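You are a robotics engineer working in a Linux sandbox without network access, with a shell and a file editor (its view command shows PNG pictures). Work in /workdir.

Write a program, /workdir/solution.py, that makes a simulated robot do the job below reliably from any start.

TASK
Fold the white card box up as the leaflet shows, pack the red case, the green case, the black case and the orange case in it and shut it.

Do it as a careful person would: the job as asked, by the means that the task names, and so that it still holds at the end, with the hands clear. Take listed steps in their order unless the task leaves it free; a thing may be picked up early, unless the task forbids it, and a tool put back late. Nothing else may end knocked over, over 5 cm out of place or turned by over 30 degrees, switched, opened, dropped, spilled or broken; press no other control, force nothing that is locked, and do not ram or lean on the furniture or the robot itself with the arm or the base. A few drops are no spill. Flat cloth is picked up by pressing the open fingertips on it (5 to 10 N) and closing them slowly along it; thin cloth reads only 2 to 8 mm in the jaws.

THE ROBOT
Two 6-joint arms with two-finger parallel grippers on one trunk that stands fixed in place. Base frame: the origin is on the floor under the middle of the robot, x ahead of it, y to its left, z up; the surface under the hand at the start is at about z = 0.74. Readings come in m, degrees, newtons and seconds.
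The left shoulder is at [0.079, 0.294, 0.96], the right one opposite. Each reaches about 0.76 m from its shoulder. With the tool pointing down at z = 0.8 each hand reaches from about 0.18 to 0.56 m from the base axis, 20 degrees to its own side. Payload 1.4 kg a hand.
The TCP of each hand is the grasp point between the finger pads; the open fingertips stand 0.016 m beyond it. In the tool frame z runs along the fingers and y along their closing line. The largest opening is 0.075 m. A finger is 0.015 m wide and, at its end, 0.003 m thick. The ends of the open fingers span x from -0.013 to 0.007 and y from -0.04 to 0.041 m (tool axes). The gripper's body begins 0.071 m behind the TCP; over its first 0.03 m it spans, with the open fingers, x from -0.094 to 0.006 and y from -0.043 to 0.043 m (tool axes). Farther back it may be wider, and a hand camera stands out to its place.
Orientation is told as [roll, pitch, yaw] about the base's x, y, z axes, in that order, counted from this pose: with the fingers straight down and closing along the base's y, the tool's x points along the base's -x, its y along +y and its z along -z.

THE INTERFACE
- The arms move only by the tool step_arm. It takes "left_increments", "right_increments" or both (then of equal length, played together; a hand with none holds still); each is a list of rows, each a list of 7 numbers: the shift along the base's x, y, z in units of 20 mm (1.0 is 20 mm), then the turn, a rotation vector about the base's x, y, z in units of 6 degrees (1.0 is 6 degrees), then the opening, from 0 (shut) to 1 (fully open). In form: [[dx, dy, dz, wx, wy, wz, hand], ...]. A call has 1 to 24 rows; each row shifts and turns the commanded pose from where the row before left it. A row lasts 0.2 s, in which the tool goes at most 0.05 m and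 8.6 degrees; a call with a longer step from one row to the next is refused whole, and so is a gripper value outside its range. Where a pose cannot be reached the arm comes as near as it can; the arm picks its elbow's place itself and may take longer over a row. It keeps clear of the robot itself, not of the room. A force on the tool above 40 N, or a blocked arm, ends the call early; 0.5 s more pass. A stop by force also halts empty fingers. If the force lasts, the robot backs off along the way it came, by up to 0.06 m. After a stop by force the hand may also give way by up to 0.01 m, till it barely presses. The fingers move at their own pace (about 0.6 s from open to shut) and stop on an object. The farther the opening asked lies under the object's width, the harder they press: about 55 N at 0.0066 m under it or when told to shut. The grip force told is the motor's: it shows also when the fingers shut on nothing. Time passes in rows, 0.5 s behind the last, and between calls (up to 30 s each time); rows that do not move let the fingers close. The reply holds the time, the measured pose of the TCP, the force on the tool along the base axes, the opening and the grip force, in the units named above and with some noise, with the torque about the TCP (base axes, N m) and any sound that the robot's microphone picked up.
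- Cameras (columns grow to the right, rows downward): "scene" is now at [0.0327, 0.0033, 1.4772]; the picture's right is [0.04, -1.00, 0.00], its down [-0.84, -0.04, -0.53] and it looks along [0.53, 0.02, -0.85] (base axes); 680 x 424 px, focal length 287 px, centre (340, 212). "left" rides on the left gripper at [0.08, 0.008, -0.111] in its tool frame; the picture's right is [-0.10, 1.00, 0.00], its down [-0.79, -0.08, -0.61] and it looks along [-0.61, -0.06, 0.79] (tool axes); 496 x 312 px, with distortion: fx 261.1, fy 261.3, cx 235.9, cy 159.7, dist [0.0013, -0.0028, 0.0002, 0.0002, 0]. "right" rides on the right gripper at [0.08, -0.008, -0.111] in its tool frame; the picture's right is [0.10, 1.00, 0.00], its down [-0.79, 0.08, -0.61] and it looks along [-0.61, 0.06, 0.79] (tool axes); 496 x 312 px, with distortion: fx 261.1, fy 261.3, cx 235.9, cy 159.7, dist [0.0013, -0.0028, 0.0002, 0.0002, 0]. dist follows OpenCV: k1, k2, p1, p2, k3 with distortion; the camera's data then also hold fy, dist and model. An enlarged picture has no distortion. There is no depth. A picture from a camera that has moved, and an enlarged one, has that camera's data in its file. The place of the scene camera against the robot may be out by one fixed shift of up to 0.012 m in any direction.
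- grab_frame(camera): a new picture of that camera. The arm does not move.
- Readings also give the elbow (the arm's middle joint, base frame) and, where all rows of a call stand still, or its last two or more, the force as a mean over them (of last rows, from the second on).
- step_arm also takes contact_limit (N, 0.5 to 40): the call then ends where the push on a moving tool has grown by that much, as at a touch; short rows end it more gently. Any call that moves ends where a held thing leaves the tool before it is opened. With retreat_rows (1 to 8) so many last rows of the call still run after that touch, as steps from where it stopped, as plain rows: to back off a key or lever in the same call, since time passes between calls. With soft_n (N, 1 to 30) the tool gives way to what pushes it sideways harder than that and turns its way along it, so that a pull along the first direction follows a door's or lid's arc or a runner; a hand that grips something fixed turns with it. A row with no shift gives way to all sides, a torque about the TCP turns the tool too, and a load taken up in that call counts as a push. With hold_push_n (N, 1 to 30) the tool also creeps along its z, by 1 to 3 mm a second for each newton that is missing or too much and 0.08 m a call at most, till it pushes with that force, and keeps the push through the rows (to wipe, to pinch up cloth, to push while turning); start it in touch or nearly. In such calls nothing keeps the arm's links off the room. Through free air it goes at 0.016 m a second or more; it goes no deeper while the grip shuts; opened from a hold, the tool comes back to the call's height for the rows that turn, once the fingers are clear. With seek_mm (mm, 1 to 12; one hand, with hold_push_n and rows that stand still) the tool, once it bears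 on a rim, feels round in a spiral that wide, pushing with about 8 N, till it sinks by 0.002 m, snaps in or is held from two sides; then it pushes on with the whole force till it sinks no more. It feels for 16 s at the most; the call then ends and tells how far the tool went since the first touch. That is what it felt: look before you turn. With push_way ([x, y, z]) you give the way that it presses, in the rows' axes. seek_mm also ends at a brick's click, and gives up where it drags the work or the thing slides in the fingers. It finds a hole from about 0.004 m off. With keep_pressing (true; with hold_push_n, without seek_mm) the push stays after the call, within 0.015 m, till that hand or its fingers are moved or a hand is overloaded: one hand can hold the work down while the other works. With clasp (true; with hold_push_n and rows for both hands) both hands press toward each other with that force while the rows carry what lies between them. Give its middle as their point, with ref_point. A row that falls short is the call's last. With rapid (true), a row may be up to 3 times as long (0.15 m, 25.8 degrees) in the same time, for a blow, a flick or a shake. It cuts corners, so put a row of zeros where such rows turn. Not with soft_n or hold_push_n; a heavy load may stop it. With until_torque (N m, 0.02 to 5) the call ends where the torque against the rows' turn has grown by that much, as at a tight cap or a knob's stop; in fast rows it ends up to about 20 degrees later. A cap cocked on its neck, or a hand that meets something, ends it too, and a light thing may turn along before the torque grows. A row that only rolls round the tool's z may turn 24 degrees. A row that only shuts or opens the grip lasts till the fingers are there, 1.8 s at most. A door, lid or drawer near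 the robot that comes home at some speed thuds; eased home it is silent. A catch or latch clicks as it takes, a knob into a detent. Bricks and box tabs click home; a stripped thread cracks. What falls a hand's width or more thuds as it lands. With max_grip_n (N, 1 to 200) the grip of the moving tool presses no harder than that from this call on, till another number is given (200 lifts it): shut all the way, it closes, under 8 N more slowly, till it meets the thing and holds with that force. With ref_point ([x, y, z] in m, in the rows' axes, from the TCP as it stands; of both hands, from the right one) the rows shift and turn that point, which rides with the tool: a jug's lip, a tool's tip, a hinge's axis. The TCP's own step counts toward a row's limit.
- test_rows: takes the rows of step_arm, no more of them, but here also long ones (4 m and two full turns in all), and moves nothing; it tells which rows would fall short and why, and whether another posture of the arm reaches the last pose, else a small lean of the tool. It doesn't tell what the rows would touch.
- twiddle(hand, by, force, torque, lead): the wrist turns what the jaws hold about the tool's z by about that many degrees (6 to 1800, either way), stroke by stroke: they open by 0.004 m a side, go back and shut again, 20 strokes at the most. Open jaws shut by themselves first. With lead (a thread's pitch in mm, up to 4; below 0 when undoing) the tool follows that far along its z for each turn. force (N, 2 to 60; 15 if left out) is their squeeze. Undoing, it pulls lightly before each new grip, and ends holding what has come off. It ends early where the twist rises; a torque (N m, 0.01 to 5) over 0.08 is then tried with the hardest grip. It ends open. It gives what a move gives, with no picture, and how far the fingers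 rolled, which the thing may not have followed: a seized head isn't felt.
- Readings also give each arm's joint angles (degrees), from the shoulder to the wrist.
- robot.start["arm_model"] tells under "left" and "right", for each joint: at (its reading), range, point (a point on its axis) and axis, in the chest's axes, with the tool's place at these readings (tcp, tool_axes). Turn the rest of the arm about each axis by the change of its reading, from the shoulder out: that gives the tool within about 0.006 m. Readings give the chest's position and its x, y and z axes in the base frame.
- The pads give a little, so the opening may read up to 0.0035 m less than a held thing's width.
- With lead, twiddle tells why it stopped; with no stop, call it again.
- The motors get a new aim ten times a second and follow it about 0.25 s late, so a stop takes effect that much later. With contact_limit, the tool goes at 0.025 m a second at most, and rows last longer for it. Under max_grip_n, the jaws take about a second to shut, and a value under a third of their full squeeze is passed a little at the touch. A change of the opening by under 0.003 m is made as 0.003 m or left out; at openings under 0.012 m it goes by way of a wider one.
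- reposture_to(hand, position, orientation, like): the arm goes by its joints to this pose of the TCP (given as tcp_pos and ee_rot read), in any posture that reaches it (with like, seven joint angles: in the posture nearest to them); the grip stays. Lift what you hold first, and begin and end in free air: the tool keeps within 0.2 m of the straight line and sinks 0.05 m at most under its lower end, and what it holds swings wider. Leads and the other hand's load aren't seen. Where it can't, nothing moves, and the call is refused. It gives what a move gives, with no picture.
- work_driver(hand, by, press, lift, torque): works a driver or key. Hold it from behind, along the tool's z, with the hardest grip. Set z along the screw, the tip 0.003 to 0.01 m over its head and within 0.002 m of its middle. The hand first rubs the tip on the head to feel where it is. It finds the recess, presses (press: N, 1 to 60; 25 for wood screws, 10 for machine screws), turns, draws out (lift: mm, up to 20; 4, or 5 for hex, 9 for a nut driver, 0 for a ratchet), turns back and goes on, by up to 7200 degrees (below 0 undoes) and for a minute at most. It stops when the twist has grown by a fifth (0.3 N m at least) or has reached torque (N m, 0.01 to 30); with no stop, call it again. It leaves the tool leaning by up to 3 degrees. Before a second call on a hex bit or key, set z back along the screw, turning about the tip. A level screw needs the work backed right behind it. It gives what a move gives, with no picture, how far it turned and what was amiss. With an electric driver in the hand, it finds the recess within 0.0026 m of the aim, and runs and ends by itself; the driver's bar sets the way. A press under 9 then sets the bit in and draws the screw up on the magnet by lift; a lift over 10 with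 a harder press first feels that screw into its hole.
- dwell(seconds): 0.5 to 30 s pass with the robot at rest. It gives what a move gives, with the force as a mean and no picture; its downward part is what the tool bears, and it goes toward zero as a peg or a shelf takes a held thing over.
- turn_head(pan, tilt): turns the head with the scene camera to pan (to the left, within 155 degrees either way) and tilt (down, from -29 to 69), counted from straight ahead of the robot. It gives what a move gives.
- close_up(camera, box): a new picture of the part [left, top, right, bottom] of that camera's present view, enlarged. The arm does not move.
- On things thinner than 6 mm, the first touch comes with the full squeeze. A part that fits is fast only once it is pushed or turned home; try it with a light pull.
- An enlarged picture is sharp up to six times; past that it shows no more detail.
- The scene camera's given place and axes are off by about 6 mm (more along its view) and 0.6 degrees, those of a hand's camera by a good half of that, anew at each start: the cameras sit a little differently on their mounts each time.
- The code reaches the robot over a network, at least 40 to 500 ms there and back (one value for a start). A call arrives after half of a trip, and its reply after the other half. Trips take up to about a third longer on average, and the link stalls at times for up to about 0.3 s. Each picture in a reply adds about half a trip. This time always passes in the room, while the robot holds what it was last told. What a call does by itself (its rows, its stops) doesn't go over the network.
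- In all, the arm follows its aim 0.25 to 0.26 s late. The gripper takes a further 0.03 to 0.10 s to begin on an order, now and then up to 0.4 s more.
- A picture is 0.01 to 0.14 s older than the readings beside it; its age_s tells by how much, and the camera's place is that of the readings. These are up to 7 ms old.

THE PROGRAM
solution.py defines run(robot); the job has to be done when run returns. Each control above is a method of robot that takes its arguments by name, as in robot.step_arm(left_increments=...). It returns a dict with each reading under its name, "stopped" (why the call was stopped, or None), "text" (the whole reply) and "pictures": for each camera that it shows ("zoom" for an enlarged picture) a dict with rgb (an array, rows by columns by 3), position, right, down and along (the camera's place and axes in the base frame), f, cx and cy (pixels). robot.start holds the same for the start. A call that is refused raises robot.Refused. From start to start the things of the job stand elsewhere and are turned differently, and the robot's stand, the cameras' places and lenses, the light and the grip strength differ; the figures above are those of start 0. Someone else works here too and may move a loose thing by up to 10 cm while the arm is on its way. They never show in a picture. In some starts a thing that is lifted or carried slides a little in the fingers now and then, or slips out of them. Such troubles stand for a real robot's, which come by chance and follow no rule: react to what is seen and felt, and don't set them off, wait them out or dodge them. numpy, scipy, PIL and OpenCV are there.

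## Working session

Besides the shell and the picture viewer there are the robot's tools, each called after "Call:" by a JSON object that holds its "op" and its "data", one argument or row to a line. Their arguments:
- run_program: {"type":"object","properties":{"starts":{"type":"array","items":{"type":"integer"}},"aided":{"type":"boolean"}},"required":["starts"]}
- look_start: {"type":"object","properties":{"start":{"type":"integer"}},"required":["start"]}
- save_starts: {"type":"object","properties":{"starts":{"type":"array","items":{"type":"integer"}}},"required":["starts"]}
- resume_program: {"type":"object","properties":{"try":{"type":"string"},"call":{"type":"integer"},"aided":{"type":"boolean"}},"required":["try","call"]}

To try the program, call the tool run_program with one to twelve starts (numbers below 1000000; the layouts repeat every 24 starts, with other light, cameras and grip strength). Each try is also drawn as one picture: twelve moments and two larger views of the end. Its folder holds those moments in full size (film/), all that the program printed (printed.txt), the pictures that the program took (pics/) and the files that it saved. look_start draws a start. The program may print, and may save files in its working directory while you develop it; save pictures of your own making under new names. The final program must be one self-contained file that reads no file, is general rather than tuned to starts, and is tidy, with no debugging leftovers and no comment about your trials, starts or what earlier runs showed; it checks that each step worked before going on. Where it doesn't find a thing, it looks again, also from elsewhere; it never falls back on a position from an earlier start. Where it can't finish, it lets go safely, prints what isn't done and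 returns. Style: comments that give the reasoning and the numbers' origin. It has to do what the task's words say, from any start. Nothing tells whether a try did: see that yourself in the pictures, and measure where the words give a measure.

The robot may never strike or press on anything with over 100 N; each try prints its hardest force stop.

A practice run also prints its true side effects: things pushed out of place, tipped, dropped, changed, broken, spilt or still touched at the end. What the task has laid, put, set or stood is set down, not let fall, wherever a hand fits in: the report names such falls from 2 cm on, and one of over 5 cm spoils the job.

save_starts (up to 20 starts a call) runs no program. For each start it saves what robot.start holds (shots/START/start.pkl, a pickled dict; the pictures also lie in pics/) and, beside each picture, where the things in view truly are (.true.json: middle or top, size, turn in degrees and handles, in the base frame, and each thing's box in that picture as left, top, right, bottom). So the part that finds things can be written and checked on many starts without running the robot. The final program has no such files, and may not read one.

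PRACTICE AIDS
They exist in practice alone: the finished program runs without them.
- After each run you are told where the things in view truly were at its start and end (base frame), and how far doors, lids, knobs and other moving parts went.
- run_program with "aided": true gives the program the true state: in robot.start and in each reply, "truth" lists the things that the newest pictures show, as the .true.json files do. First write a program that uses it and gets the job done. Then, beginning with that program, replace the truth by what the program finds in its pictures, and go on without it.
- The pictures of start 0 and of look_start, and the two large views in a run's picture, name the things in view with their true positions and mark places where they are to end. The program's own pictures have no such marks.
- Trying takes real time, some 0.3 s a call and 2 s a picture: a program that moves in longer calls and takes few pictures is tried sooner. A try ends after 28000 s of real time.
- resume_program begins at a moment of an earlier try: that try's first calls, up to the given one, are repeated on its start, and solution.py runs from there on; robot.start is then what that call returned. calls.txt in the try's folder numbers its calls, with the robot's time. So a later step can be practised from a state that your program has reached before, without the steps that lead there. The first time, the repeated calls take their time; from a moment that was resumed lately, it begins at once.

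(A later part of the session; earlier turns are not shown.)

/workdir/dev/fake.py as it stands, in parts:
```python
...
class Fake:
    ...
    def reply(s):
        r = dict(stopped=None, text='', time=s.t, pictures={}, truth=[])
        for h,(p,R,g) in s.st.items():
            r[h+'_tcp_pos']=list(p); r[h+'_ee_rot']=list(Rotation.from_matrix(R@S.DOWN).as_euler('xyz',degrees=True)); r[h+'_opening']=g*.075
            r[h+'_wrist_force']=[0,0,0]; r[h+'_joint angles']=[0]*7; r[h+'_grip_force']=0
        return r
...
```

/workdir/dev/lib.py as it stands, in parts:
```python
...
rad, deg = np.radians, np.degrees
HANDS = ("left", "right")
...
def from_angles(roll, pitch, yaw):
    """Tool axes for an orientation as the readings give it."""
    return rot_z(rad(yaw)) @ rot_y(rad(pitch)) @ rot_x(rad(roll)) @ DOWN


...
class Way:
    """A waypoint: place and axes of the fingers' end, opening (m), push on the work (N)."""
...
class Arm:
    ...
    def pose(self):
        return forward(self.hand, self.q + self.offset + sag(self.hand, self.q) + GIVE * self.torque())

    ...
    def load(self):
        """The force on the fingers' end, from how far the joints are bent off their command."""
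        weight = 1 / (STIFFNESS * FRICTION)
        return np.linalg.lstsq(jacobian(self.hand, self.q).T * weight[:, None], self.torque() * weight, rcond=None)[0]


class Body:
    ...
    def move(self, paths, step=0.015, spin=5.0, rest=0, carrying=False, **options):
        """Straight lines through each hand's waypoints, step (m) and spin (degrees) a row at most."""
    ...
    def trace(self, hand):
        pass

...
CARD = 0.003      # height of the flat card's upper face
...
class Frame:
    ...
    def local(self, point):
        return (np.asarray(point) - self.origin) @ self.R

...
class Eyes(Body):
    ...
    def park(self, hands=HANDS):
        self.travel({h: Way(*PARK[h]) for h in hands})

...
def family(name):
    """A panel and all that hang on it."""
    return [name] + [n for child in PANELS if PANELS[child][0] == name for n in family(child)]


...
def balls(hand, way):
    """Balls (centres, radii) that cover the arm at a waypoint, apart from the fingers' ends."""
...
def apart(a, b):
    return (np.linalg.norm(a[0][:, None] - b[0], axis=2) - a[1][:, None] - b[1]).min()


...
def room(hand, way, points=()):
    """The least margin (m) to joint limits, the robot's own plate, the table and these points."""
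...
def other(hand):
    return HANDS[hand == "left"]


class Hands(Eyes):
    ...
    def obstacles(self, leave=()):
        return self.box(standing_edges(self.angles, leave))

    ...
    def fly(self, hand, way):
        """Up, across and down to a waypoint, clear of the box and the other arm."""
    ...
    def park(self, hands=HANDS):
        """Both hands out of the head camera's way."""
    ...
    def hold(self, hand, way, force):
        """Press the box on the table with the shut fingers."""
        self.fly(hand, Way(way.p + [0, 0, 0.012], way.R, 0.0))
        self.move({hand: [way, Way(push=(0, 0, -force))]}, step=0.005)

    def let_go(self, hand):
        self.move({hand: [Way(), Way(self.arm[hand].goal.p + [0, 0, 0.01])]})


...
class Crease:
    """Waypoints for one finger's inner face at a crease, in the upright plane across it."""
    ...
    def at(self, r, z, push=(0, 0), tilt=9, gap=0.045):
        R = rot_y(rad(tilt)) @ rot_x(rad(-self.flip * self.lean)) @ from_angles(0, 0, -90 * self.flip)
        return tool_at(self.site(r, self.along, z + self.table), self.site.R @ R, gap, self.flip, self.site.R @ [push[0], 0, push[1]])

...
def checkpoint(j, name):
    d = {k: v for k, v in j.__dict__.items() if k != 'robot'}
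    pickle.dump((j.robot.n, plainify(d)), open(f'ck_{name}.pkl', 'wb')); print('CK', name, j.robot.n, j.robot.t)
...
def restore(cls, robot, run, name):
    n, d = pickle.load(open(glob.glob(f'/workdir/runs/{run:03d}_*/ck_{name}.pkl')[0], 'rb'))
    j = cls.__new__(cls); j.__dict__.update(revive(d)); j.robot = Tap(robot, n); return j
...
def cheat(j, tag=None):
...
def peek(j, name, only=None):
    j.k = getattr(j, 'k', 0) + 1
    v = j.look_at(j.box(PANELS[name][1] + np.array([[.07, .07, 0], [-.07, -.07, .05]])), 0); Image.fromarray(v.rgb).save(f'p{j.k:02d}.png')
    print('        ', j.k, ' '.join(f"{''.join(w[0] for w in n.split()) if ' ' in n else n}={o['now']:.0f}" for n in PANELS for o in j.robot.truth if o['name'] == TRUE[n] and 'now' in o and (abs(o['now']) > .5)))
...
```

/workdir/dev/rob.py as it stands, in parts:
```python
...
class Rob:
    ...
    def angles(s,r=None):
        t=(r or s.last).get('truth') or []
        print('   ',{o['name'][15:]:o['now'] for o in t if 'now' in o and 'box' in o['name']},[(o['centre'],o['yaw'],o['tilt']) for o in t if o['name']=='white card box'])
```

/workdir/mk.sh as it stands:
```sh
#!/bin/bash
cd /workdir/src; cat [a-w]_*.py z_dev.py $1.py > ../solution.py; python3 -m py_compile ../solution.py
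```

```bash
cd /workdir; cat >> src/j_wall.py <<'E'

    def plan_press_top(self, hand):
        """Shut fingers that lean over the floor, their sloping edge across the top of the front wall."""
        there = balls(other(hand), self.arm[other(hand)].goal)
        best = (-1, None)
        for v in (-0.07, -0.055, -0.04, 0.04, 0.055, 0.07):
            for yaw in (-30, -15, 0, 15, 30):
                for pitch in (20, 28, 36):
                    for roll in (-20, -10, 0, 10, 20):
                        R = self.box.R @ from_angles(roll, pitch, yaw)
                        way = Way(self.box(-0.055, v, 0.048) - R @ [-0.014, 0, -0.008], R, 0.0)
                        margin = min(room(hand, way), 0.01)
                        if margin > 0:
                            margin += min(apart(balls(hand, way), there), 0.03) - 1e-4 * (abs(roll) + pitch) - 0.05 * abs(v)
                        best = max(best, (margin, way, v, yaw, pitch, roll), key=lambda option: option[0])
        print(best[0], best[2:], apart(balls(hand, best[1]), there))
        return best[1]
E
cat > src/x1.py <<'E'
def run(robot):
    j = restore(Roller, robot, 47, 'shut'); j.k = 0
    j.angles.update({'front wall': 90, 'wall top': 90, 'inner wall': 90, 'left side': 90, 'right side': 90, 'left front ear': 90, 'right front ear': 90})
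    hand = 'right'
    j.move({hand: Way(gap=0.0075, push=(0, 0, -2))}, rest=2)
    w = j.plan_press_top('left')
    j.hold('left', w, 5)
    for f in (10, 15, 20, 25):
        j.move({'left': Way(push=(0, 0, -f))}, rest=2)
        j.trace('left'); j.peek('front wall')
        if 'lick' in j.reply['text']: break
    j.move({hand: Way(gap=0.03)}, rest=3); j.trace('right'); j.peek('front wall')
    j.let_go('left')
    j.move({hand: Way(gap=0.075)}, rest=3); j.peek('front wall')
    j.park()
    cheat(j, 'end')
    checkpoint(j, 'wall')
E
./mk.sh x1
```

```text
(no output)
```

Call:
{"op": "resume_program", "data": {
  "try": "047_start11",
  "call": 285,
  "aided": true
}}

```text
start 11: the program ran to its end; ended at 617 s after 20 calls; force stops 0; side effects: none; picture: runs/048_start11/film.png
truly, at the start (base frame, m): white card box middle [0.408, -0.022, 0.741], turned -95.0 degrees; red case middle [0.374, 0.252, 0.749], turned 41.0 degrees; white card box inside top [0.41, -0.022, 0.743], turned -95.0 degrees; green case middle [0.328, 0.166, 0.749], turned -9.0 degrees; black case middle [0.371, -0.205, 0.749], turned 134.0 degrees; orange case middle [0.516, -0.233, 0.749], turned -113.0 degrees; white card box left front ear middle [0.332, 0.093, 0.741], turned to -0.0 degrees (shut 90.0, open 0.0); white card box left side middle [0.417, 0.086, 0.741], turned to 0.0 degrees (shut 90.0, open 0.0); white card box wall top middle [0.3, -0.013, 0.741], turned to -0.0 degrees (shut 90.0, open 0.0); white card box right front ear middle [0.315, -0.123, 0.741], turned to -0.0 degrees (shut 90.0, open 0.0); white card box front wall middle [0.325, -0.015, 0.741], turned to -0.0 degrees (shut 90.0, open 0.0); white card box inner wall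 middle [0.276, -0.011, 0.741], turned to 0.0 degrees (shut 90.0, open 0.0); white card box right side middle [0.4, -0.13, 0.741], turned to 0.0 degrees (shut 90.0, open 0.0); white card box left back ear middle [0.499, 0.079, 0.741], turned to 0.0 degrees (shut 90.0, open 0.0); slim brass core middle [0.34, -0.33, 0.751], turned -90.0 degrees; white card box back wall middle [0.491, -0.028, 0.741], turned to -0.0 degrees (shut 90.0, open 0.0)
truly, at the end (base frame, m): white card box middle [0.357, 0.03, 0.742], turned 0.0 degrees; red case middle [0.408, 0.354, 0.749], turned -1.0 degrees; white card box inside top [0.357, 0.031, 0.743], turned 0.0 degrees; green case middle [0.329, 0.357, 0.749], turned -1.0 degrees; black case middle [0.269, -0.268, 0.749], turned -1.0 degrees; orange case middle [0.516, -0.233, 0.749], turned -113.0 degrees; stout brass core middle [0.34, -0.39, 0.751], turned -90.0 degrees; slim brass core middle [0.34, -0.33, 0.751], turned -90.0 degrees; pressure plate middle [0.325, -0.5, 0.744], turned -90.0 degrees; white card box lid flap middle [0.358, 0.264, 0.743], turned to 6.3 degrees (shut 90.0, open 0.0); yellow mould half middle [0.43, -0.36, 0.748], turned -90.0 degrees; white card box left lid wing middle [0.26, 0.194, 0.743], turned to 5.0 degrees (shut 90.0, open 0.0); mould clamp middle [0.46, -0.5, 0.776], turned -90.0 degrees; thumb nut middle [0.34, -0.615, 0.747], turned -90.0 degrees; white card box lid middle [0.358, 0.191, 0.742], turned to -0.1 degrees (shut 90.0, open 0.0); brass sprue bush middle [0.52, -0.36, 0.762], turned -90.0 degrees
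truly, parts that move: white card box left front ear turns from 90 (shut) to 0 (open) degrees: -0 at the start, -0 to 90.4 on the way, 89.5 at the end; white card box left side turns from 90 (shut) to 0 (open) degrees: 0 at the start, 0 to 89.3 on the way, 88.7 at the end; white card box wall top turns from 90 (shut) to 0 (open) degrees: -0 at the start, -0 to 89.4 on the way, 81.6 at the end; white card box right front ear turns from 90 (shut) to 0 (open) degrees: -0 at the start, -0 to 90.4 on the way, 89.5 at the end; white card box front wall turns from 90 (shut) to 0 (open) degrees: -0 at the start, -0 to 90.4 on the way, 89.4 at the end; white card box inner wall turns from 90 (shut) to 0 (open) degrees: 0 at the start, 0 to 109.3 on the way, 97.4 at the end; white card box right side turns from 90 (shut) to 0 (open) degrees: 0 at the start, 0 to 89.4 on the way, 88.7 at the end; white card box left back ear turns from 90 (shut) to 0 (open) degrees: 0 at the start, 0 to 80.4 on the way, 80.2 at the end
0.01834388801695725 (0.055, -30, 36, -20) 0.01792720613301966
    l [-69.  63.  50.] miss [ 1.  2. -0.] push [  0.   0. -10.] load [ 0.6 -0.  11.3] 0.0
         1 fw=90 wt=71 iw=109 ls=88 lfe=90 lbe=80 rs=88 rfe=90 rbe=79
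    l [-70.  64.  50.] miss [0. 3. 0.] push [  0.   0. -15.] load [ 0.2  0.  16.3] 0.0
         2 fw=90 wt=72 iw=108 ls=88 lfe=90 lbe=80 rs=88 rfe=90 rbe=79
    l [-69.  66.  49.] miss [ 1.  5. -1.] push [  0.   0. -20.] load [ 0.4  0.2 21.5] 0.0
         3 fw=90 wt=74 iw=107 ls=88 lfe=90 lbe=80 rs=88 rfe=90 rbe=79
    l [-69.  68.  46.] miss [ 1.  7. -5.] push [  0.   0. -25.] load [-1.8 -0.1 25. ] 0.0 heard: click, click
         4 fw=90 wt=81 iw=100 ls=89 lfe=90 lbe=80 rs=89 rfe=90 rbe=79
    r [-56.  -4.   3.] miss [ 1. -4.  0.] push [0. 0. 0.] load [ 0.1 -0.4  0.5] 30.2
         5 fw=90 wt=82 iw=98 ls=89 lfe=90 lbe=80 rs=89 rfe=90 rbe=79
         6 fw=89 wt=82 iw=97 ls=89 lfe=90 lbe=80 rs=89 rfe=90 rbe=79
> end 617 (0.3611, 0.0338, 90.3 deg) 0 ls=90 lfe=90 rs=90 rfe=90 rbe=79 fw=90 wt=90 iw=90 lbe=80 flap=6 lw=5 rw=2
CK wall 305 616.6
```

View /workdir/runs/048_start11/end.png

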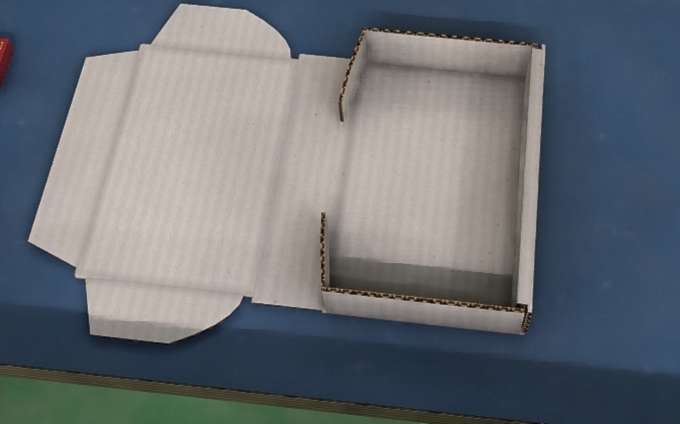

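```bash
cd /workdir; cat > src/k_pinch.py <<'E'


class Pincher(Roller):
    @staticmethod
    def pinch(crease, angle, tilt, back, press=0.0, lift=0.0, slack=0.0):
        """One fingertip presses on the parent panel, back from the crease; the other's face is at the panel's edge."""
        inner, line = np.array([-back, CARD]), np.array([np.cos(rad(tilt)), np.sin(rad(tilt))])
        edge = crease.length * np.array([np.cos(rad(angle)), np.sin(rad(angle))]) + [0, CARD / 2]
        gap = (edge - inner) @ line + CARD / 2 * abs(np.sin(rad(angle - tilt))) + slack
        way = crease.at(*(inner + gap * line), (0, -press), -tilt, gap)
        way.twist = crease.site.R @ [0, -press * gap / 2 * line[0] - lift * crease.length * crease.lift, 0]
        return way

    @staticmethod
    def tilt_for(crease, angle, back, depth):
        """The tilt at which the outer fingertip is depth beyond the panel's edge."""
        r, z = back + crease.length * np.cos(rad(angle)), crease.length * np.sin(rad(angle)) - CARD / 2
        return deg(np.arctan2(z, r) - np.arcsin(depth / np.hypot(r, z)))

    def plan_pinch(self, name, top, alongs=(0.0,)):
        points, best = self.obstacles(family(name)), (-1, None)
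        for hand in HANDS:
            for flip in (1, -1):
                for lean in (0, 10, 20, -10, -20):
                    for along in alongs:
                        crease = Crease(self.box, name, hand, flip, lean, along)
                        ways = [self.pinch(crease, 0, -2.5, 0.022, slack=0.007), self.pinch(crease, 45, 30, 0.016), self.pinch(crease, top, top - 88, 0.014)]
                        margin = min(min(room(hand, w, points) for w in ways), 0.015)
                        best = max(best, (margin - 2e-4 * abs(lean), crease), key=lambda option: option[0])
        return best

    def fold_up(self, crease, top, press=24):
        hand, arm, length = crease.hand, self.arm[crease.hand], crease.length

        def show(tag):
            p, R = arm.pose(); y = R[:, 1] * crease.flip * arm.gap / 2
            print('    ', tag, (crease.site.local(p + y)[::2] * 1000).round(1), (crease.site.local(p - y)[::2] * 1000).round(1), round(arm.gap * 1000, 1), self.reply[hand + '_grip_force'], (arm.load() @ crease.site.R).round(), round(back * 1000), end=' ')
            self.peek(crease.name)

        back, bent, slack = min(0.074 - 0.007 - length, 0.028), 0.0, 0.007
        first = self.pinch(crease, 0, -2.5, back, slack=slack)
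        self.fly(hand, Way(first.p + [0, 0, 0.012], first.R, first.gap))
        self.move({hand: first}, step=0.004, max_grip_n=200)
        for _ in range(3):
            depth = length * np.sin(rad(bent)) + CARD / 2
            self.move({hand: self.pinch(crease, bent, -3, back, press, -1.5, slack)}, step=0.005)
            show('down')
            if bent > 14:
                break
            opening, held = arm.goal.gap - slack - 0.004, 0
            for start, end in ((bent, 17), (17, 28), (28, 38), (38, 47)):
                way = self.pinch(crease, start, self.tilt_for(crease, start, back, depth), back, press, -1.5 if start == bent else 1)
                self.move({hand: Way(way.p, way.R, opening, way.push, way.twist)}, rest=1)
                show(('shut', start))
                if self.reply[hand + "_grip_force"] < 3:
                    break
                held, back = start, back + arm.gap - way.gap
                way = self.pinch(crease, end, self.tilt_for(crease, end, back, depth), back, press, 1)
                self.move({hand: Way(way.p, way.R, opening, way.push, way.twist)}, spin=3)
                show(('up', end))
                if self.reply[hand + "_grip_force"] > 1:
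                    held = end
                opening -= 0.0032
            bent = max(bent, 0.55 * (held - 14))
            slack = 0.006
            self.move({hand: self.pinch(crease, bent, self.tilt_for(crease, end, back, depth), back, press, 0, 0.004 + slack)}, rest=1)
        for part in ([(bent, -2), (45, 17), (65, 26)], [(90, 34), (top - 20, top - 94)], [(top, top - 87)]):
            self.move({hand: [self.pinch(crease, angle, tilt, back, 0.7 * press, 1) for angle, tilt in part]}, step=0.004, spin=3, rest=1)
            show(part[-1])
        self.move({hand: [self.pinch(crease, 110, 30, back, 10, 0.6), self.pinch(crease, 55, 5, back, 5)]}, step=0.004, spin=3)
        self.let_go(hand)
E
cat > src/x1.py <<'E'
def run(robot):
    j = restore(Pincher, robot, 48, 'wall'); j.k = 0
    for name in ('flap', 'right wing'):
        score, c = j.plan_pinch(name, 135)
        print(name, score, c.hand, c.flip, c.lean)
        j.fold_up(c, 135)
        j.angles[name] = 72
        j.park(); cheat(j, name)
E
./mk.sh x1
```

```text
(no output)
```

Call:
{"op": "resume_program", "data": {
  "try": "048_start11",
  "call": 305,
  "aided": true
}}

```text
start 11: the program ran to its end; ended at 700 s after 56 calls; force stops 0; side effects: none; picture: runs/049_start11/film.png
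truly, at the start (base frame, m): white card box middle [0.408, -0.022, 0.741], turned -95.0 degrees; red case middle [0.374, 0.252, 0.749], turned 41.0 degrees; white card box inside top [0.41, -0.022, 0.743], turned -95.0 degrees; green case middle [0.328, 0.166, 0.749], turned -9.0 degrees; black case middle [0.371, -0.205, 0.749], turned 134.0 degrees; orange case middle [0.516, -0.233, 0.749], turned -113.0 degrees; white card box left front ear middle [0.332, 0.093, 0.741], turned to -0.0 degrees (shut 90.0, open 0.0); white card box left side middle [0.417, 0.086, 0.741], turned to 0.0 degrees (shut 90.0, open 0.0); white card box wall top middle [0.3, -0.013, 0.741], turned to -0.0 degrees (shut 90.0, open 0.0); white card box right front ear middle [0.315, -0.123, 0.741], turned to -0.0 degrees (shut 90.0, open 0.0); white card box front wall middle [0.325, -0.015, 0.741], turned to -0.0 degrees (shut 90.0, open 0.0); white card box inner wall middle [0.276, -0.011, 0.741], turned to 0.0 degrees (shut 90.0, open 0.0); white card box right side middle [0.4, -0.13, 0.741], turned to 0.0 degrees (shut 90.0, open 0.0); white card box left back ear middle [0.499, 0.079, 0.741], turned to 0.0 degrees (shut 90.0, open 0.0); slim brass core middle [0.34, -0.33, 0.751], turned -90.0 degrees; white card box back wall middle [0.491, -0.028, 0.741], turned to -0.0 degrees (shut 90.0, open 0.0)
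truly, at the end (base frame, m): white card box middle [0.358, 0.03, 0.742], turned 0.0 degrees; red case middle [0.408, 0.354, 0.749], turned -1.0 degrees; white card box inside top [0.358, 0.032, 0.743], turned 0.0 degrees; green case middle [0.329, 0.357, 0.749], turned -1.0 degrees; black case middle [0.269, -0.268, 0.749], turned -1.0 degrees; orange case middle [0.516, -0.233, 0.749], turned -113.0 degrees; stout brass core middle [0.34, -0.39, 0.751], turned -90.0 degrees; slim brass core middle [0.34, -0.33, 0.751], turned -90.0 degrees; pressure plate middle [0.325, -0.5, 0.744], turned -90.0 degrees; white card box lid flap middle [0.359, 0.265, 0.743], turned to 6.3 degrees (shut 90.0, open 0.0); yellow mould half middle [0.43, -0.36, 0.748], turned -90.0 degrees; white card box left lid wing middle [0.261, 0.195, 0.743], turned to 5.0 degrees (shut 90.0, open 0.0); mould clamp middle [0.46, -0.5, 0.776], turned -90.0 degrees; thumb nut middle [0.34, -0.615, 0.747], turned -90.0 degrees; white card box lid middle [0.359, 0.192, 0.741], turned to 0.0 degrees (shut 90.0, open 0.0); brass sprue bush middle [0.52, -0.36, 0.762], turned -90.0 degrees
truly, parts that move: white card box left front ear turns from 90 (shut) to 0 (open) degrees: -0 at the start, -0 to -0 on the way, -0 at the end; white card box left side turns from 90 (shut) to 0 (open) degrees: 0 at the start, 0 to 88.7 on the way, 88.7 at the end; white card box wall top turns from 90 (shut) to 0 (open) degrees: -0 at the start, -0 to 81.6 on the way, 81.6 at the end; white card box right front ear turns from 90 (shut) to 0 (open) degrees: -0 at the start, -0 to -0 on the way, -0 at the end; white card box front wall turns from 90 (shut) to 0 (open) degrees: -0 at the start, -0 to 90.4 on the way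, 89.4 at the end; white card box inner wall turns from 90 (shut) to 0 (open) degrees: 0 at the start, 0 to 109.3 on the way, 97.4 at the end; white card box right side turns from 90 (shut) to 0 (open) degrees: 0 at the start, 0 to 88.7 on the way, 88.7 at the end; white card box left back ear turns from 90 (shut) to 0 (open) degrees: 0 at the start, 0 to 80.2 on the way, 80.2 at the end
ap 0.011345802993610455 left 1 10
     down [43.6 -3.2] [-26.2  -1. ] 69.8 0.0 [-3. -0. 21.] 28          1 flap=6 ls=89 lbe=80 lw=5 rs=89 rbe=79 rw=2
     ('shut', 0.0) [35.7 -3.1] [-23.7  -1.2] 59.4 2.9 [-2. -0. 21.] 28          2 flap=6 ls=89 lbe=80 lw=5 rs=89 rbe=79 rw=2
     down [46.2 -3.1] [-22.8  -1.1] 69.1 0.1 [-3. -1. 20.] 28          3 flap=6 ls=89 lbe=80 lw=5 rs=89 rbe=79 rw=2
     ('shut', 0.0) [37.2 -2.8] [-22.2  -0.9] 59.4 0.5 [-2. -0. 21.] 28          4 flap=6 ls=89 lbe=80 lw=5 rs=89 rbe=79 rw=2
     down [47.5 -2.9] [-21.3  -1. ] 68.8 0.0 [-2. -0. 21.] 28          5 flap=6 ls=89 lbe=80 lw=5 rs=89 rbe=79 rw=2
     ('shut', 0.0) [38.8 -2.7] [-19.9  -1. ] 58.7 0.1 [-2. -0. 21.] 28          6 flap=6 ls=89 lbe=80 lw=5 rs=89 rbe=79 rw=2
     (65, 26) [26.6 26.4] [-19.5   2. ] 52.2 0.1 [-0. -0. 13.] 28          7 flap=6 ls=89 lbe=80 lw=5 rs=89 rbe=79 rw=2
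     (115, 41) [ 3.7 25.7] [-18.7   4.8] 30.6 0.1 [ 1.  0. 14.] 28          8 flap=6 ls=89 lbe=80 lw=5 rs=89 rbe=79 rw=2
     (135, 48) [-6.2 22.1] [-19.2   6.3] 20.5 0.1 [ 1.  0. 16.] 28          9 flap=6 ls=89 lbe=80 lw=5 rs=89 rbe=79 rw=2
> flap 654 (0.3611, 0.0338, 90.3 deg) 0 ls=90 lfe=90 rs=90 rfe=90 rbe=79 fw=90 wt=90 iw=90 lbe=80 flap=6 lw=5 rw=2
right wing 0.011336869636976133 left 1 10
     down [37.9 -4.8] [-31.8  -0.4] 69.8 0.0 [-2.  0. 22.] 28          10 iw=97 flap=6 lbe=80 lw=5 rs=89 rbe=79 rw=2
     ('shut', 0.0) [30.  -3.9] [-28.2  -0.4] 58.3 2.6 [-2.  0. 23.] 28          11 iw=97 flap=6 lbe=80 lw=5 rs=89 rbe=79 rw=2
     down [39.8 -4.3] [-27.8  -0.7] 67.7 0.6 [-2.  0. 22.] 28          12 iw=97 flap=6 lbe=80 lw=5 rs=89 rbe=79 rw=2
     ('shut', 0.0) [31.1 -3.7] [-26.8  -0.5] 58.0 1.1 [-2.  0. 23.] 28          13 iw=97 flap=6 lbe=80 lw=5 rs=89 rbe=79 rw=3
     down [41.6 -4.4] [-27.1  -0.9] 68.8 0.2 [-2.  0. 23.] 28          14 iw=97 flap=6 lbe=80 lw=5 rs=89 rbe=79 rw=3
     ('shut', 0.0) [32.1 -3.5] [-25.8  -0.7] 58.0 0.1 [-2.  0. 22.] 28          15 iw=97 flap=6 lbe=80 lw=5 rs=89 rbe=79 rw=3
     (65, 26) [23. 25.] [-22.9   1.7] 51.5 0.1 [ 3. -0. 10.] 28          16 flap=6 ls=89 lbe=80 lw=5 rs=89 rbe=79 rw=3
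     (115, 41) [-3.8 21. ] [-27.1   1.1] 30.6 0.0 [5. 0. 9.] 28          17 iw=97 flap=6 ls=89 lbe=80 lw=5 rs=89 rbe=79 rw=3
     (135, 48) [-13.   17.5] [-27.1   2. ] 20.9 0.1 [ 5. -0. 11.] 28          18 iw=97 flap=6 ls=89 lbe=80 lw=5 rs=89 rbe=79 rw=3
> right wing 699 (0.3621, 0.0338, 90.3 deg) 0 ls=90 lfe=90 rs=90 rfe=90 rbe=79 fw=90 wt=90 iw=90 lbe=80 flap=6 lw=5 rw=3
```

```bash
cd /workdir && ls src dev runs | head -120 && wc -l src/*.py && cat mk.sh
```

```text
dev:
cal10.pkl
e1.py
e2.py
e3.py
fake.py
kin.py
lib.py
rect.npy
rob.py
slot.py
t1.py
t2.py
t_cal.py
t_cal2.py
t_kp.py
t_rect.py
t_tip.py
tops.py
vis.py

runs:
001_start0
004_start0
005_start10
006_start11
007_start11
008_start11
009_start11
010_start11
011_start11
012_start11
013_start11
014_start11
015_start11
016_start11
017_start11
018_start11
019_start11
020_start11
021_start11
022_start11
023_start11
024_start11
025_start11
026_start11
027_start11
028_start11
029_start11
030_start11
031_start11
032_start11
033_start11
034_start11
035_start11
036_start11
037_start11
038_start11
039_start11
040_start11
041_start11
042_start11
043_start11
044_start11
045_start11
046_start11
047_start11
048_start11
049_start11

src:
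a_kin.py
b_move.py
c_see.py
d_cal.py
e_model.py
f_plan.py
g_fold.py
h_ears.py
i_carry.py
j_wall.py
k_pinch.py
x0.py
x1.py
z_dev.py
  131 src/a_kin.py
  195 src/b_move.py
  171 src/c_see.py
  126 src/d_cal.py
   62 src/e_model.py
  136 src/f_plan.py
  149 src/g_fold.py
   63 src/h_ears.py
   68 src/i_carry.py
  105 src/j_wall.py
   71 src/k_pinch.py
    0 src/x0.py
    8 src/x1.py
   84 src/z_dev.py
 1369 total
#!/bin/bash
cd /workdir/src; cat [a-w]_*.py z_dev.py $1.py > ../solution.py; python3 -m py_compile ../solution.py
```

```bash
cd /workdir && cat src/a_kin.py src/b_move.py
```

```text
import re

import cv2
import numpy as np
from scipy import ndimage as ndi
from scipy.optimize import least_squares
from scipy.spatial.transform import Rotation

rad, deg = np.radians, np.degrees
HANDS = ("left", "right")
SIDE = {"left": 1, "right": -1}
TABLE = 0.74


class Trouble(Exception):
    """A step that could not be done."""


# ---------------------------------------------------------------- geometry

def rot_x(a):
    c, s = np.cos(a), np.sin(a)
    return np.array([[1, 0, 0], [0, c, -s], [0, s, c]])


def rot_y(a):
    c, s = np.cos(a), np.sin(a)
    return np.array([[c, 0, s], [0, 1, 0], [-s, 0, c]])


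def rot_z(a):
    c, s = np.cos(a), np.sin(a)
    return np.array([[c, -s, 0], [s, c, 0], [0, 0, 1]])


def turn(vector):
    return cv2.Rodrigues(np.asarray(vector, float))[0]


def turn_vector(R):
    return Rotation.from_matrix(R).as_rotvec()


def unit(v):
    return np.asarray(v, float) / np.linalg.norm(v)


def wrap(a, period=2 * np.pi):
    return (a + period / 2) % period - period / 2


DOWN = np.diag([-1.0, 1.0, -1.0])


def from_angles(roll, pitch, yaw):
    """Tool axes for an orientation as the readings give it."""
    return rot_z(rad(yaw)) @ rot_y(rad(pitch)) @ rot_x(rad(roll)) @ DOWN


# ---------------------------------------------------------------- the arms
# Link lengths and joint ranges are those of robot.start["arm_model"], without its idle third
# joint. Poses in this program are those of the middle of the fingers' end, not of the TCP.

LOW = rad([-148, -88, 2, -88, 2, -118])
HIGH = rad([173, 118, 175, 88, 178, 118])
LEVEL = np.array([[0.0, 0, 1], [0, 1, 0], [-1, 0, 0]])   # tool axes of the straight wrist
TIP = np.array([0.001, 0, 0.016])                        # the fingers' end, from the TCP
WRIST = np.array([0.045, 0, 0.1823])                     # the fingers' end, from the wrist
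GAP = 0.075


def chain(hand, q):
    """Points and axes of the six joints, then place and axes of the fingers' end."""
    s = SIDE[hand]
    R1 = rot_z(-s * q[0])
    R2 = R1 @ rot_y(q[1])
    R3 = R2 @ rot_y(q[2] - np.pi / 2)
    R4 = R3 @ rot_y(q[3])
    R5 = R4 @ rot_z(s * (q[4] - np.pi / 2))
    R = R5 @ rot_x(-s * q[5]) @ LEVEL
    points = np.cumsum([[0.06, 0.3 * s, 0.96], R1 @ [0.02, 0, 0], R2 @ [0, 0, 0.264],
                        R3 @ [0.245, 0, 0.06], R4 @ [0.074, 0, 0], [0, 0, 0]], axis=0)
    axes = np.array([[0, 0, -s], R1[:, 1], R1[:, 1], R1[:, 1], s * R4[:, 2], -s * R5[:, 0]])
    return points, axes, points[5] + R @ WRIST, R


def forward(hand, q):
    return chain(hand, q)[2:]


def inverse(hand, p, R):
    """Joint angles with the elbow up, or None where the arm is too short."""
    s = SIDE[hand]
    w = p - R @ WRIST - [0.06, 0.3 * s, 0.96]
    swing = np.arctan2(w[1], w[0])
    M = rot_z(-swing) @ R @ LEVEL.T
    pitch = np.arctan2(-M[2, 0], M[0, 0])
    out, up = np.hypot(w[0], w[1]) - 0.02 - 0.074 * np.cos(pitch), w[2] + 0.074 * np.sin(pitch)
    upper, fore = 0.264, np.hypot(0.245, 0.06)
    c = (out ** 2 + up ** 2 - upper ** 2 - fore ** 2) / (2 * upper * fore)
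    if abs(c) > 1:
        return None
    bend = np.arccos(c)
    shoulder = np.arctan2(out, up) - np.arctan2(fore * np.sin(bend), upper + fore * c)
    elbow = bend + np.arctan2(0.06, 0.245)
    return np.array([-s * swing, shoulder, elbow, pitch - shoulder - elbow + np.pi / 2,
                     np.pi / 2 + s * np.arcsin(np.clip(M[1, 0], -1, 1)),
                     -s * np.arctan2(-M[1, 2], M[1, 1])])


def spare(hand, p, R):
    """Degrees left to the nearest joint limit; a nearly straight elbow counts as one."""
    q = inverse(hand, p, R)
    if q is None:
        return -90.0
    return deg(min((q - LOW).min(), (HIGH - q).min(), q[2] - rad(22)))


def jacobian(hand, q):
    points, axes, p, _ = chain(hand, q)
    return np.cross(axes, p - points).T


def sag(hand, q):
    """The two wrist hinges give 0.8 degrees per N m under the gripper's weight."""
    points, axes, _, R = chain(hand, q)
    out = np.zeros(6)
    for j in (3, 4):
        lever = 1.05 * (points[5] - points[j]) + 0.7 * 0.07 * R[:, 2]
        out[j] = rad(0.8) * axes[j] @ np.cross(lever, [0, 0, -9.81])
    return out


# ---------------------------------------------------------------- motion

STIFFNESS = np.array([80.0, 80, 80, 10, 10, 10])        # N m per radian, from pressing on a table
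GIVE = rad([0, 0, 0, 0.8, 0.8, 0.8])                    # per N m: what the wrist gives unread
FRICTION = rad([0.25, 0.62, 0.40, 0.25, 0.35, 0.35])    # how far a moving joint trails its command


class Way:
    """A waypoint: place and axes of the fingers' end, opening (m), push on the work (N)."""

    def __init__(self, p=None, R=None, gap=None, push=(0, 0, 0), twist=(0, 0, 0)):
        self.p = None if p is None else np.array(p, float)
        self.R, self.gap, self.push, self.twist = R, gap, np.array(push, float), np.array(twist, float)

    def after(self, last):
        return Way(last.p if self.p is None else self.p, last.R if self.R is None else self.R,
                   last.gap if self.gap is None else self.gap, self.push, self.twist)

    def toward(self, other, t):
        return Way(self.p + t * (other.p - self.p), turn(t * turn_vector(other.R @ self.R.T)) @ self.R,
                   self.gap + t * (other.gap - self.gap), self.push + t * (other.push - self.push),
                   self.twist + t * (other.twist - self.twist))


def bending(hand, q, way):
    """How far the command must lie beyond the joints for the push and twist of a waypoint."""
    points, axes, p, _ = chain(hand, q)
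    return (np.cross(axes, p - points) @ way.push + axes @ way.twist) * (1 / STIFFNESS + GIVE)


class Arm:
    """One arm: where it truly is, and the commands that bring it to a true pose."""

    def __init__(self, hand, reply):
        self.hand = hand
        self.offset = np.zeros(6)      # true joint angles less their readings
        self.droop = np.zeros(6)       # readings less commands, apart from friction
        self.read(reply)
        self.restart()

    def read(self, reply):
        R = from_angles(*reply[self.hand + "_ee_rot"])
        self.told = (np.array(reply[self.hand + "_tcp_pos"]) + R @ TIP, R)
        self.q = inverse(self.hand, *self.told)
        if self.q is None:
            self.q = rad(np.delete(reply[self.hand + "_joint angles"], 2))
        self.gap = reply[self.hand + "_opening"]
        self.force = np.array(reply[self.hand + "_wrist_force"])

    def restart(self):
        """At the start and after a stop the robot's command is the pose that it reads."""
        self.command, self.q_command = self.told, self.q.copy()
        self.q_aim, self.way = self.q.copy(), np.zeros(6)
        self.goal = Way(*self.pose(), min(self.gap, GAP))

    def pose(self):
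        return forward(self.hand, self.q + self.offset + sag(self.hand, self.q) + GIVE * self.torque())

    def torque(self):
        return STIFFNESS * (self.q - self.q_command - self.droop + self.way * FRICTION)

    def reading_for(self, p, R):
        q = inverse(self.hand, p, R)
        if q is None or (q < LOW).any() or (q > HIGH).any():
            raise Trouble(f"the {self.hand} hand can't reach {np.round(p, 3)}")
        return q - self.offset - sag(self.hand, q)

    def row(self, goal):
        """The row that leads on to goal, with friction and the wanted push allowed for."""
        q = self.reading_for(goal.p, goal.R)
        self.way = np.clip(self.way + (q - self.q_aim) / rad(0.15), -1, 1)
        self.q_aim, self.goal = q, goal
        return self.row_to(q + self.way * FRICTION - self.droop + bending(self.hand, q, goal))

    def row_to(self, q):
        self.q_command = np.clip(q, LOW + 0.005, HIGH - 0.005)
        (p0, R0), (p, R) = self.command, forward(self.hand, self.q_command)
        self.command = (p, R)
        shift, spin = (p - R @ TIP) - (p0 - R0 @ TIP), turn_vector(R @ R0.T)
        return [*(shift / 0.02).tolist(), *(deg(spin) / 6).tolist(), float(np.clip(self.goal.gap / GAP, 0, 1))]

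    def miss(self):
        return self.pose()[0] - self.goal.p

    def force_for(self, shift):
        """The push that bends the arm by this shift of the fingers' end."""
        J = jacobian(self.hand, self.q)
        return np.linalg.solve(J * (1 / STIFFNESS + GIVE) @ J.T, shift)

    def load(self):
        """The force on the fingers' end, from how far the joints are bent off their command."""
        weight = 1 / (STIFFNESS * FRICTION)
        return np.linalg.lstsq(jacobian(self.hand, self.q).T * weight[:, None], self.torque() * weight, rcond=None)[0]


class Body:
    """Both arms, moved together along waypoints."""

    def __init__(self, robot):
        self.robot = robot
        self.arm = {h: Arm(h, robot.start) for h in HANDS}

    def send(self, rows, **options):
        """One row a step for each hand; gives the number of steps done before the fingers lost touch."""
        pieces, steps = {h: [] for h in rows}, []
        for i, step in enumerate(np.array(list(rows.values())).swapaxes(0, 1)):
            count = int(max(np.linalg.norm(step[:, :3], axis=1).max() / 2.4, np.linalg.norm(step[:, 3:6], axis=1).max() / 1.4)) + 1
            for h, row in zip(rows, step):
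                pieces[h] += [[*(row[:6] / count).tolist(), float(row[6])]] * count
            steps += [i] * count
        size = int(np.ceil(len(steps) / np.ceil(len(steps) / 24)))
        for i in range(0, len(steps), size):
            self.reply = self.robot.step_arm(**{h + "_increments": r[i:i + size] for h, r in pieces.items()}, **options)
            for arm in self.arm.values():
                arm.read(self.reply)
            stop = self.reply["stopped"] or "".join(line for line in self.reply["text"].split("\n") if "out of reach" in line)
            if stop:
                for h in rows:
                    self.arm[h].restart()
                if "left the tool" not in stop:
                    raise Trouble(f"a move was cut short: {stop}")
                print("LOST", stop)
                return steps[min(i + int(re.search(r"row (\d+)", stop).group(1)), len(steps)) - 1]
        return steps[-1] + 1

    def move(self, paths, step=0.015, spin=5.0, rest=0, carrying=False, **options):
        """Straight lines through each hand's waypoints, step (m) and spin (degrees) a row at most."""
        paths = {h: [p] if isinstance(p, Way) else p for h, p in paths.items()}
        last = {h: self.arm[h].goal for h in paths}
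        goals = {h: [] for h in paths}
        for i in range(max(map(len, paths.values()))):
            ends = {h: p[i].after(last[h]) if i < len(p) else last[h] for h, p in paths.items()}
            count = max(max(np.linalg.norm(e.p - last[h].p) / step,
                            deg(np.linalg.norm(turn_vector(e.R @ last[h].R.T))) / spin,
                            np.linalg.norm(e.push - last[h].push) / 3,
                            abs(e.gap - last[h].gap) / 0.025, 1) for h, e in ends.items())
            count = int(np.ceil(count - 1e-6))
            for h, e in ends.items():
                goals[h] += [last[h].toward(e, (k + 1) / count) for k in range(count)]
            last = ends
        for h in paths:
            for g in goals[h]:
                self.arm[h].reading_for(g.p, g.R)
        goals = {h: g + g[-1:] * rest for h, g in goals.items()}
        # Card that slides between the fingers ends a call as a lost load does; the move then goes on.
        for _ in range(8):
            done = self.send({h: [self.arm[h].row(g) for g in goals[h]] for h in paths}, **options)
            goals = {h: g[done:] for h, g in goals.items()}
            if not any(goals.values()):
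                return
            if carrying:
                break
        raise Trouble("what the hand held has left it")

    def travel(self, paths, **options):
        """A brisk move through free air; the miss at its end tells how the arm droops."""
        self.move(paths, step=0.03, spin=6.0, **options)
        for h in paths:
            arm = self.arm[h]
            arm.droop += 0.35 * np.clip(arm.q - arm.q_aim, -0.03, 0.03)

    def follow(self, paths, limit, within=0.003, tries=2, step=0.008, extra=None):
        """Waypoints against a load known only roughly: a miss adds to the push, up to limit (N)."""
        extra = extra or {h: np.zeros(3) for h in paths}
        for ways in zip(*paths.values()):
            for _ in range(tries):
                self.move({h: Way(w.p, w.R, w.gap, w.push + extra[h]) for h, w in zip(paths, ways)}, step=step)
                for h, w in zip(paths, ways):
                    push = w.push + extra[h] - 0.7 * self.arm[h].force_for(self.arm[h].miss())
                    extra[h] = push * min(1, limit / np.linalg.norm(push)) - w.push
                    self.trace(h)
                if all(np.linalg.norm(self.arm[h].miss()) < within for h in paths):
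                    break
        return extra

    def trace(self, hand):
        pass

    def settle(self, hands, within=0.0015, tries=3):
        """Take up what is left of the miss, in free air."""
        for _ in range(tries):
            rows = {}
            for h in hands:
                arm = self.arm[h]
                if np.linalg.norm(arm.miss()) > within:
                    error = arm.q_aim - arm.q
                    way = np.where(abs(error) > rad(0.2), np.sign(error), arm.way)
                    q = arm.q_command + np.where(way * arm.way < 0, (way - arm.way) * FRICTION * 0.8, 0)
                    arm.way = way
                    rows[h] = [arm.row_to(q + np.where(abs(error) > rad(0.12), 0.8 * error, 0))]
            if not rows:
                return
            self.send(rows)
```

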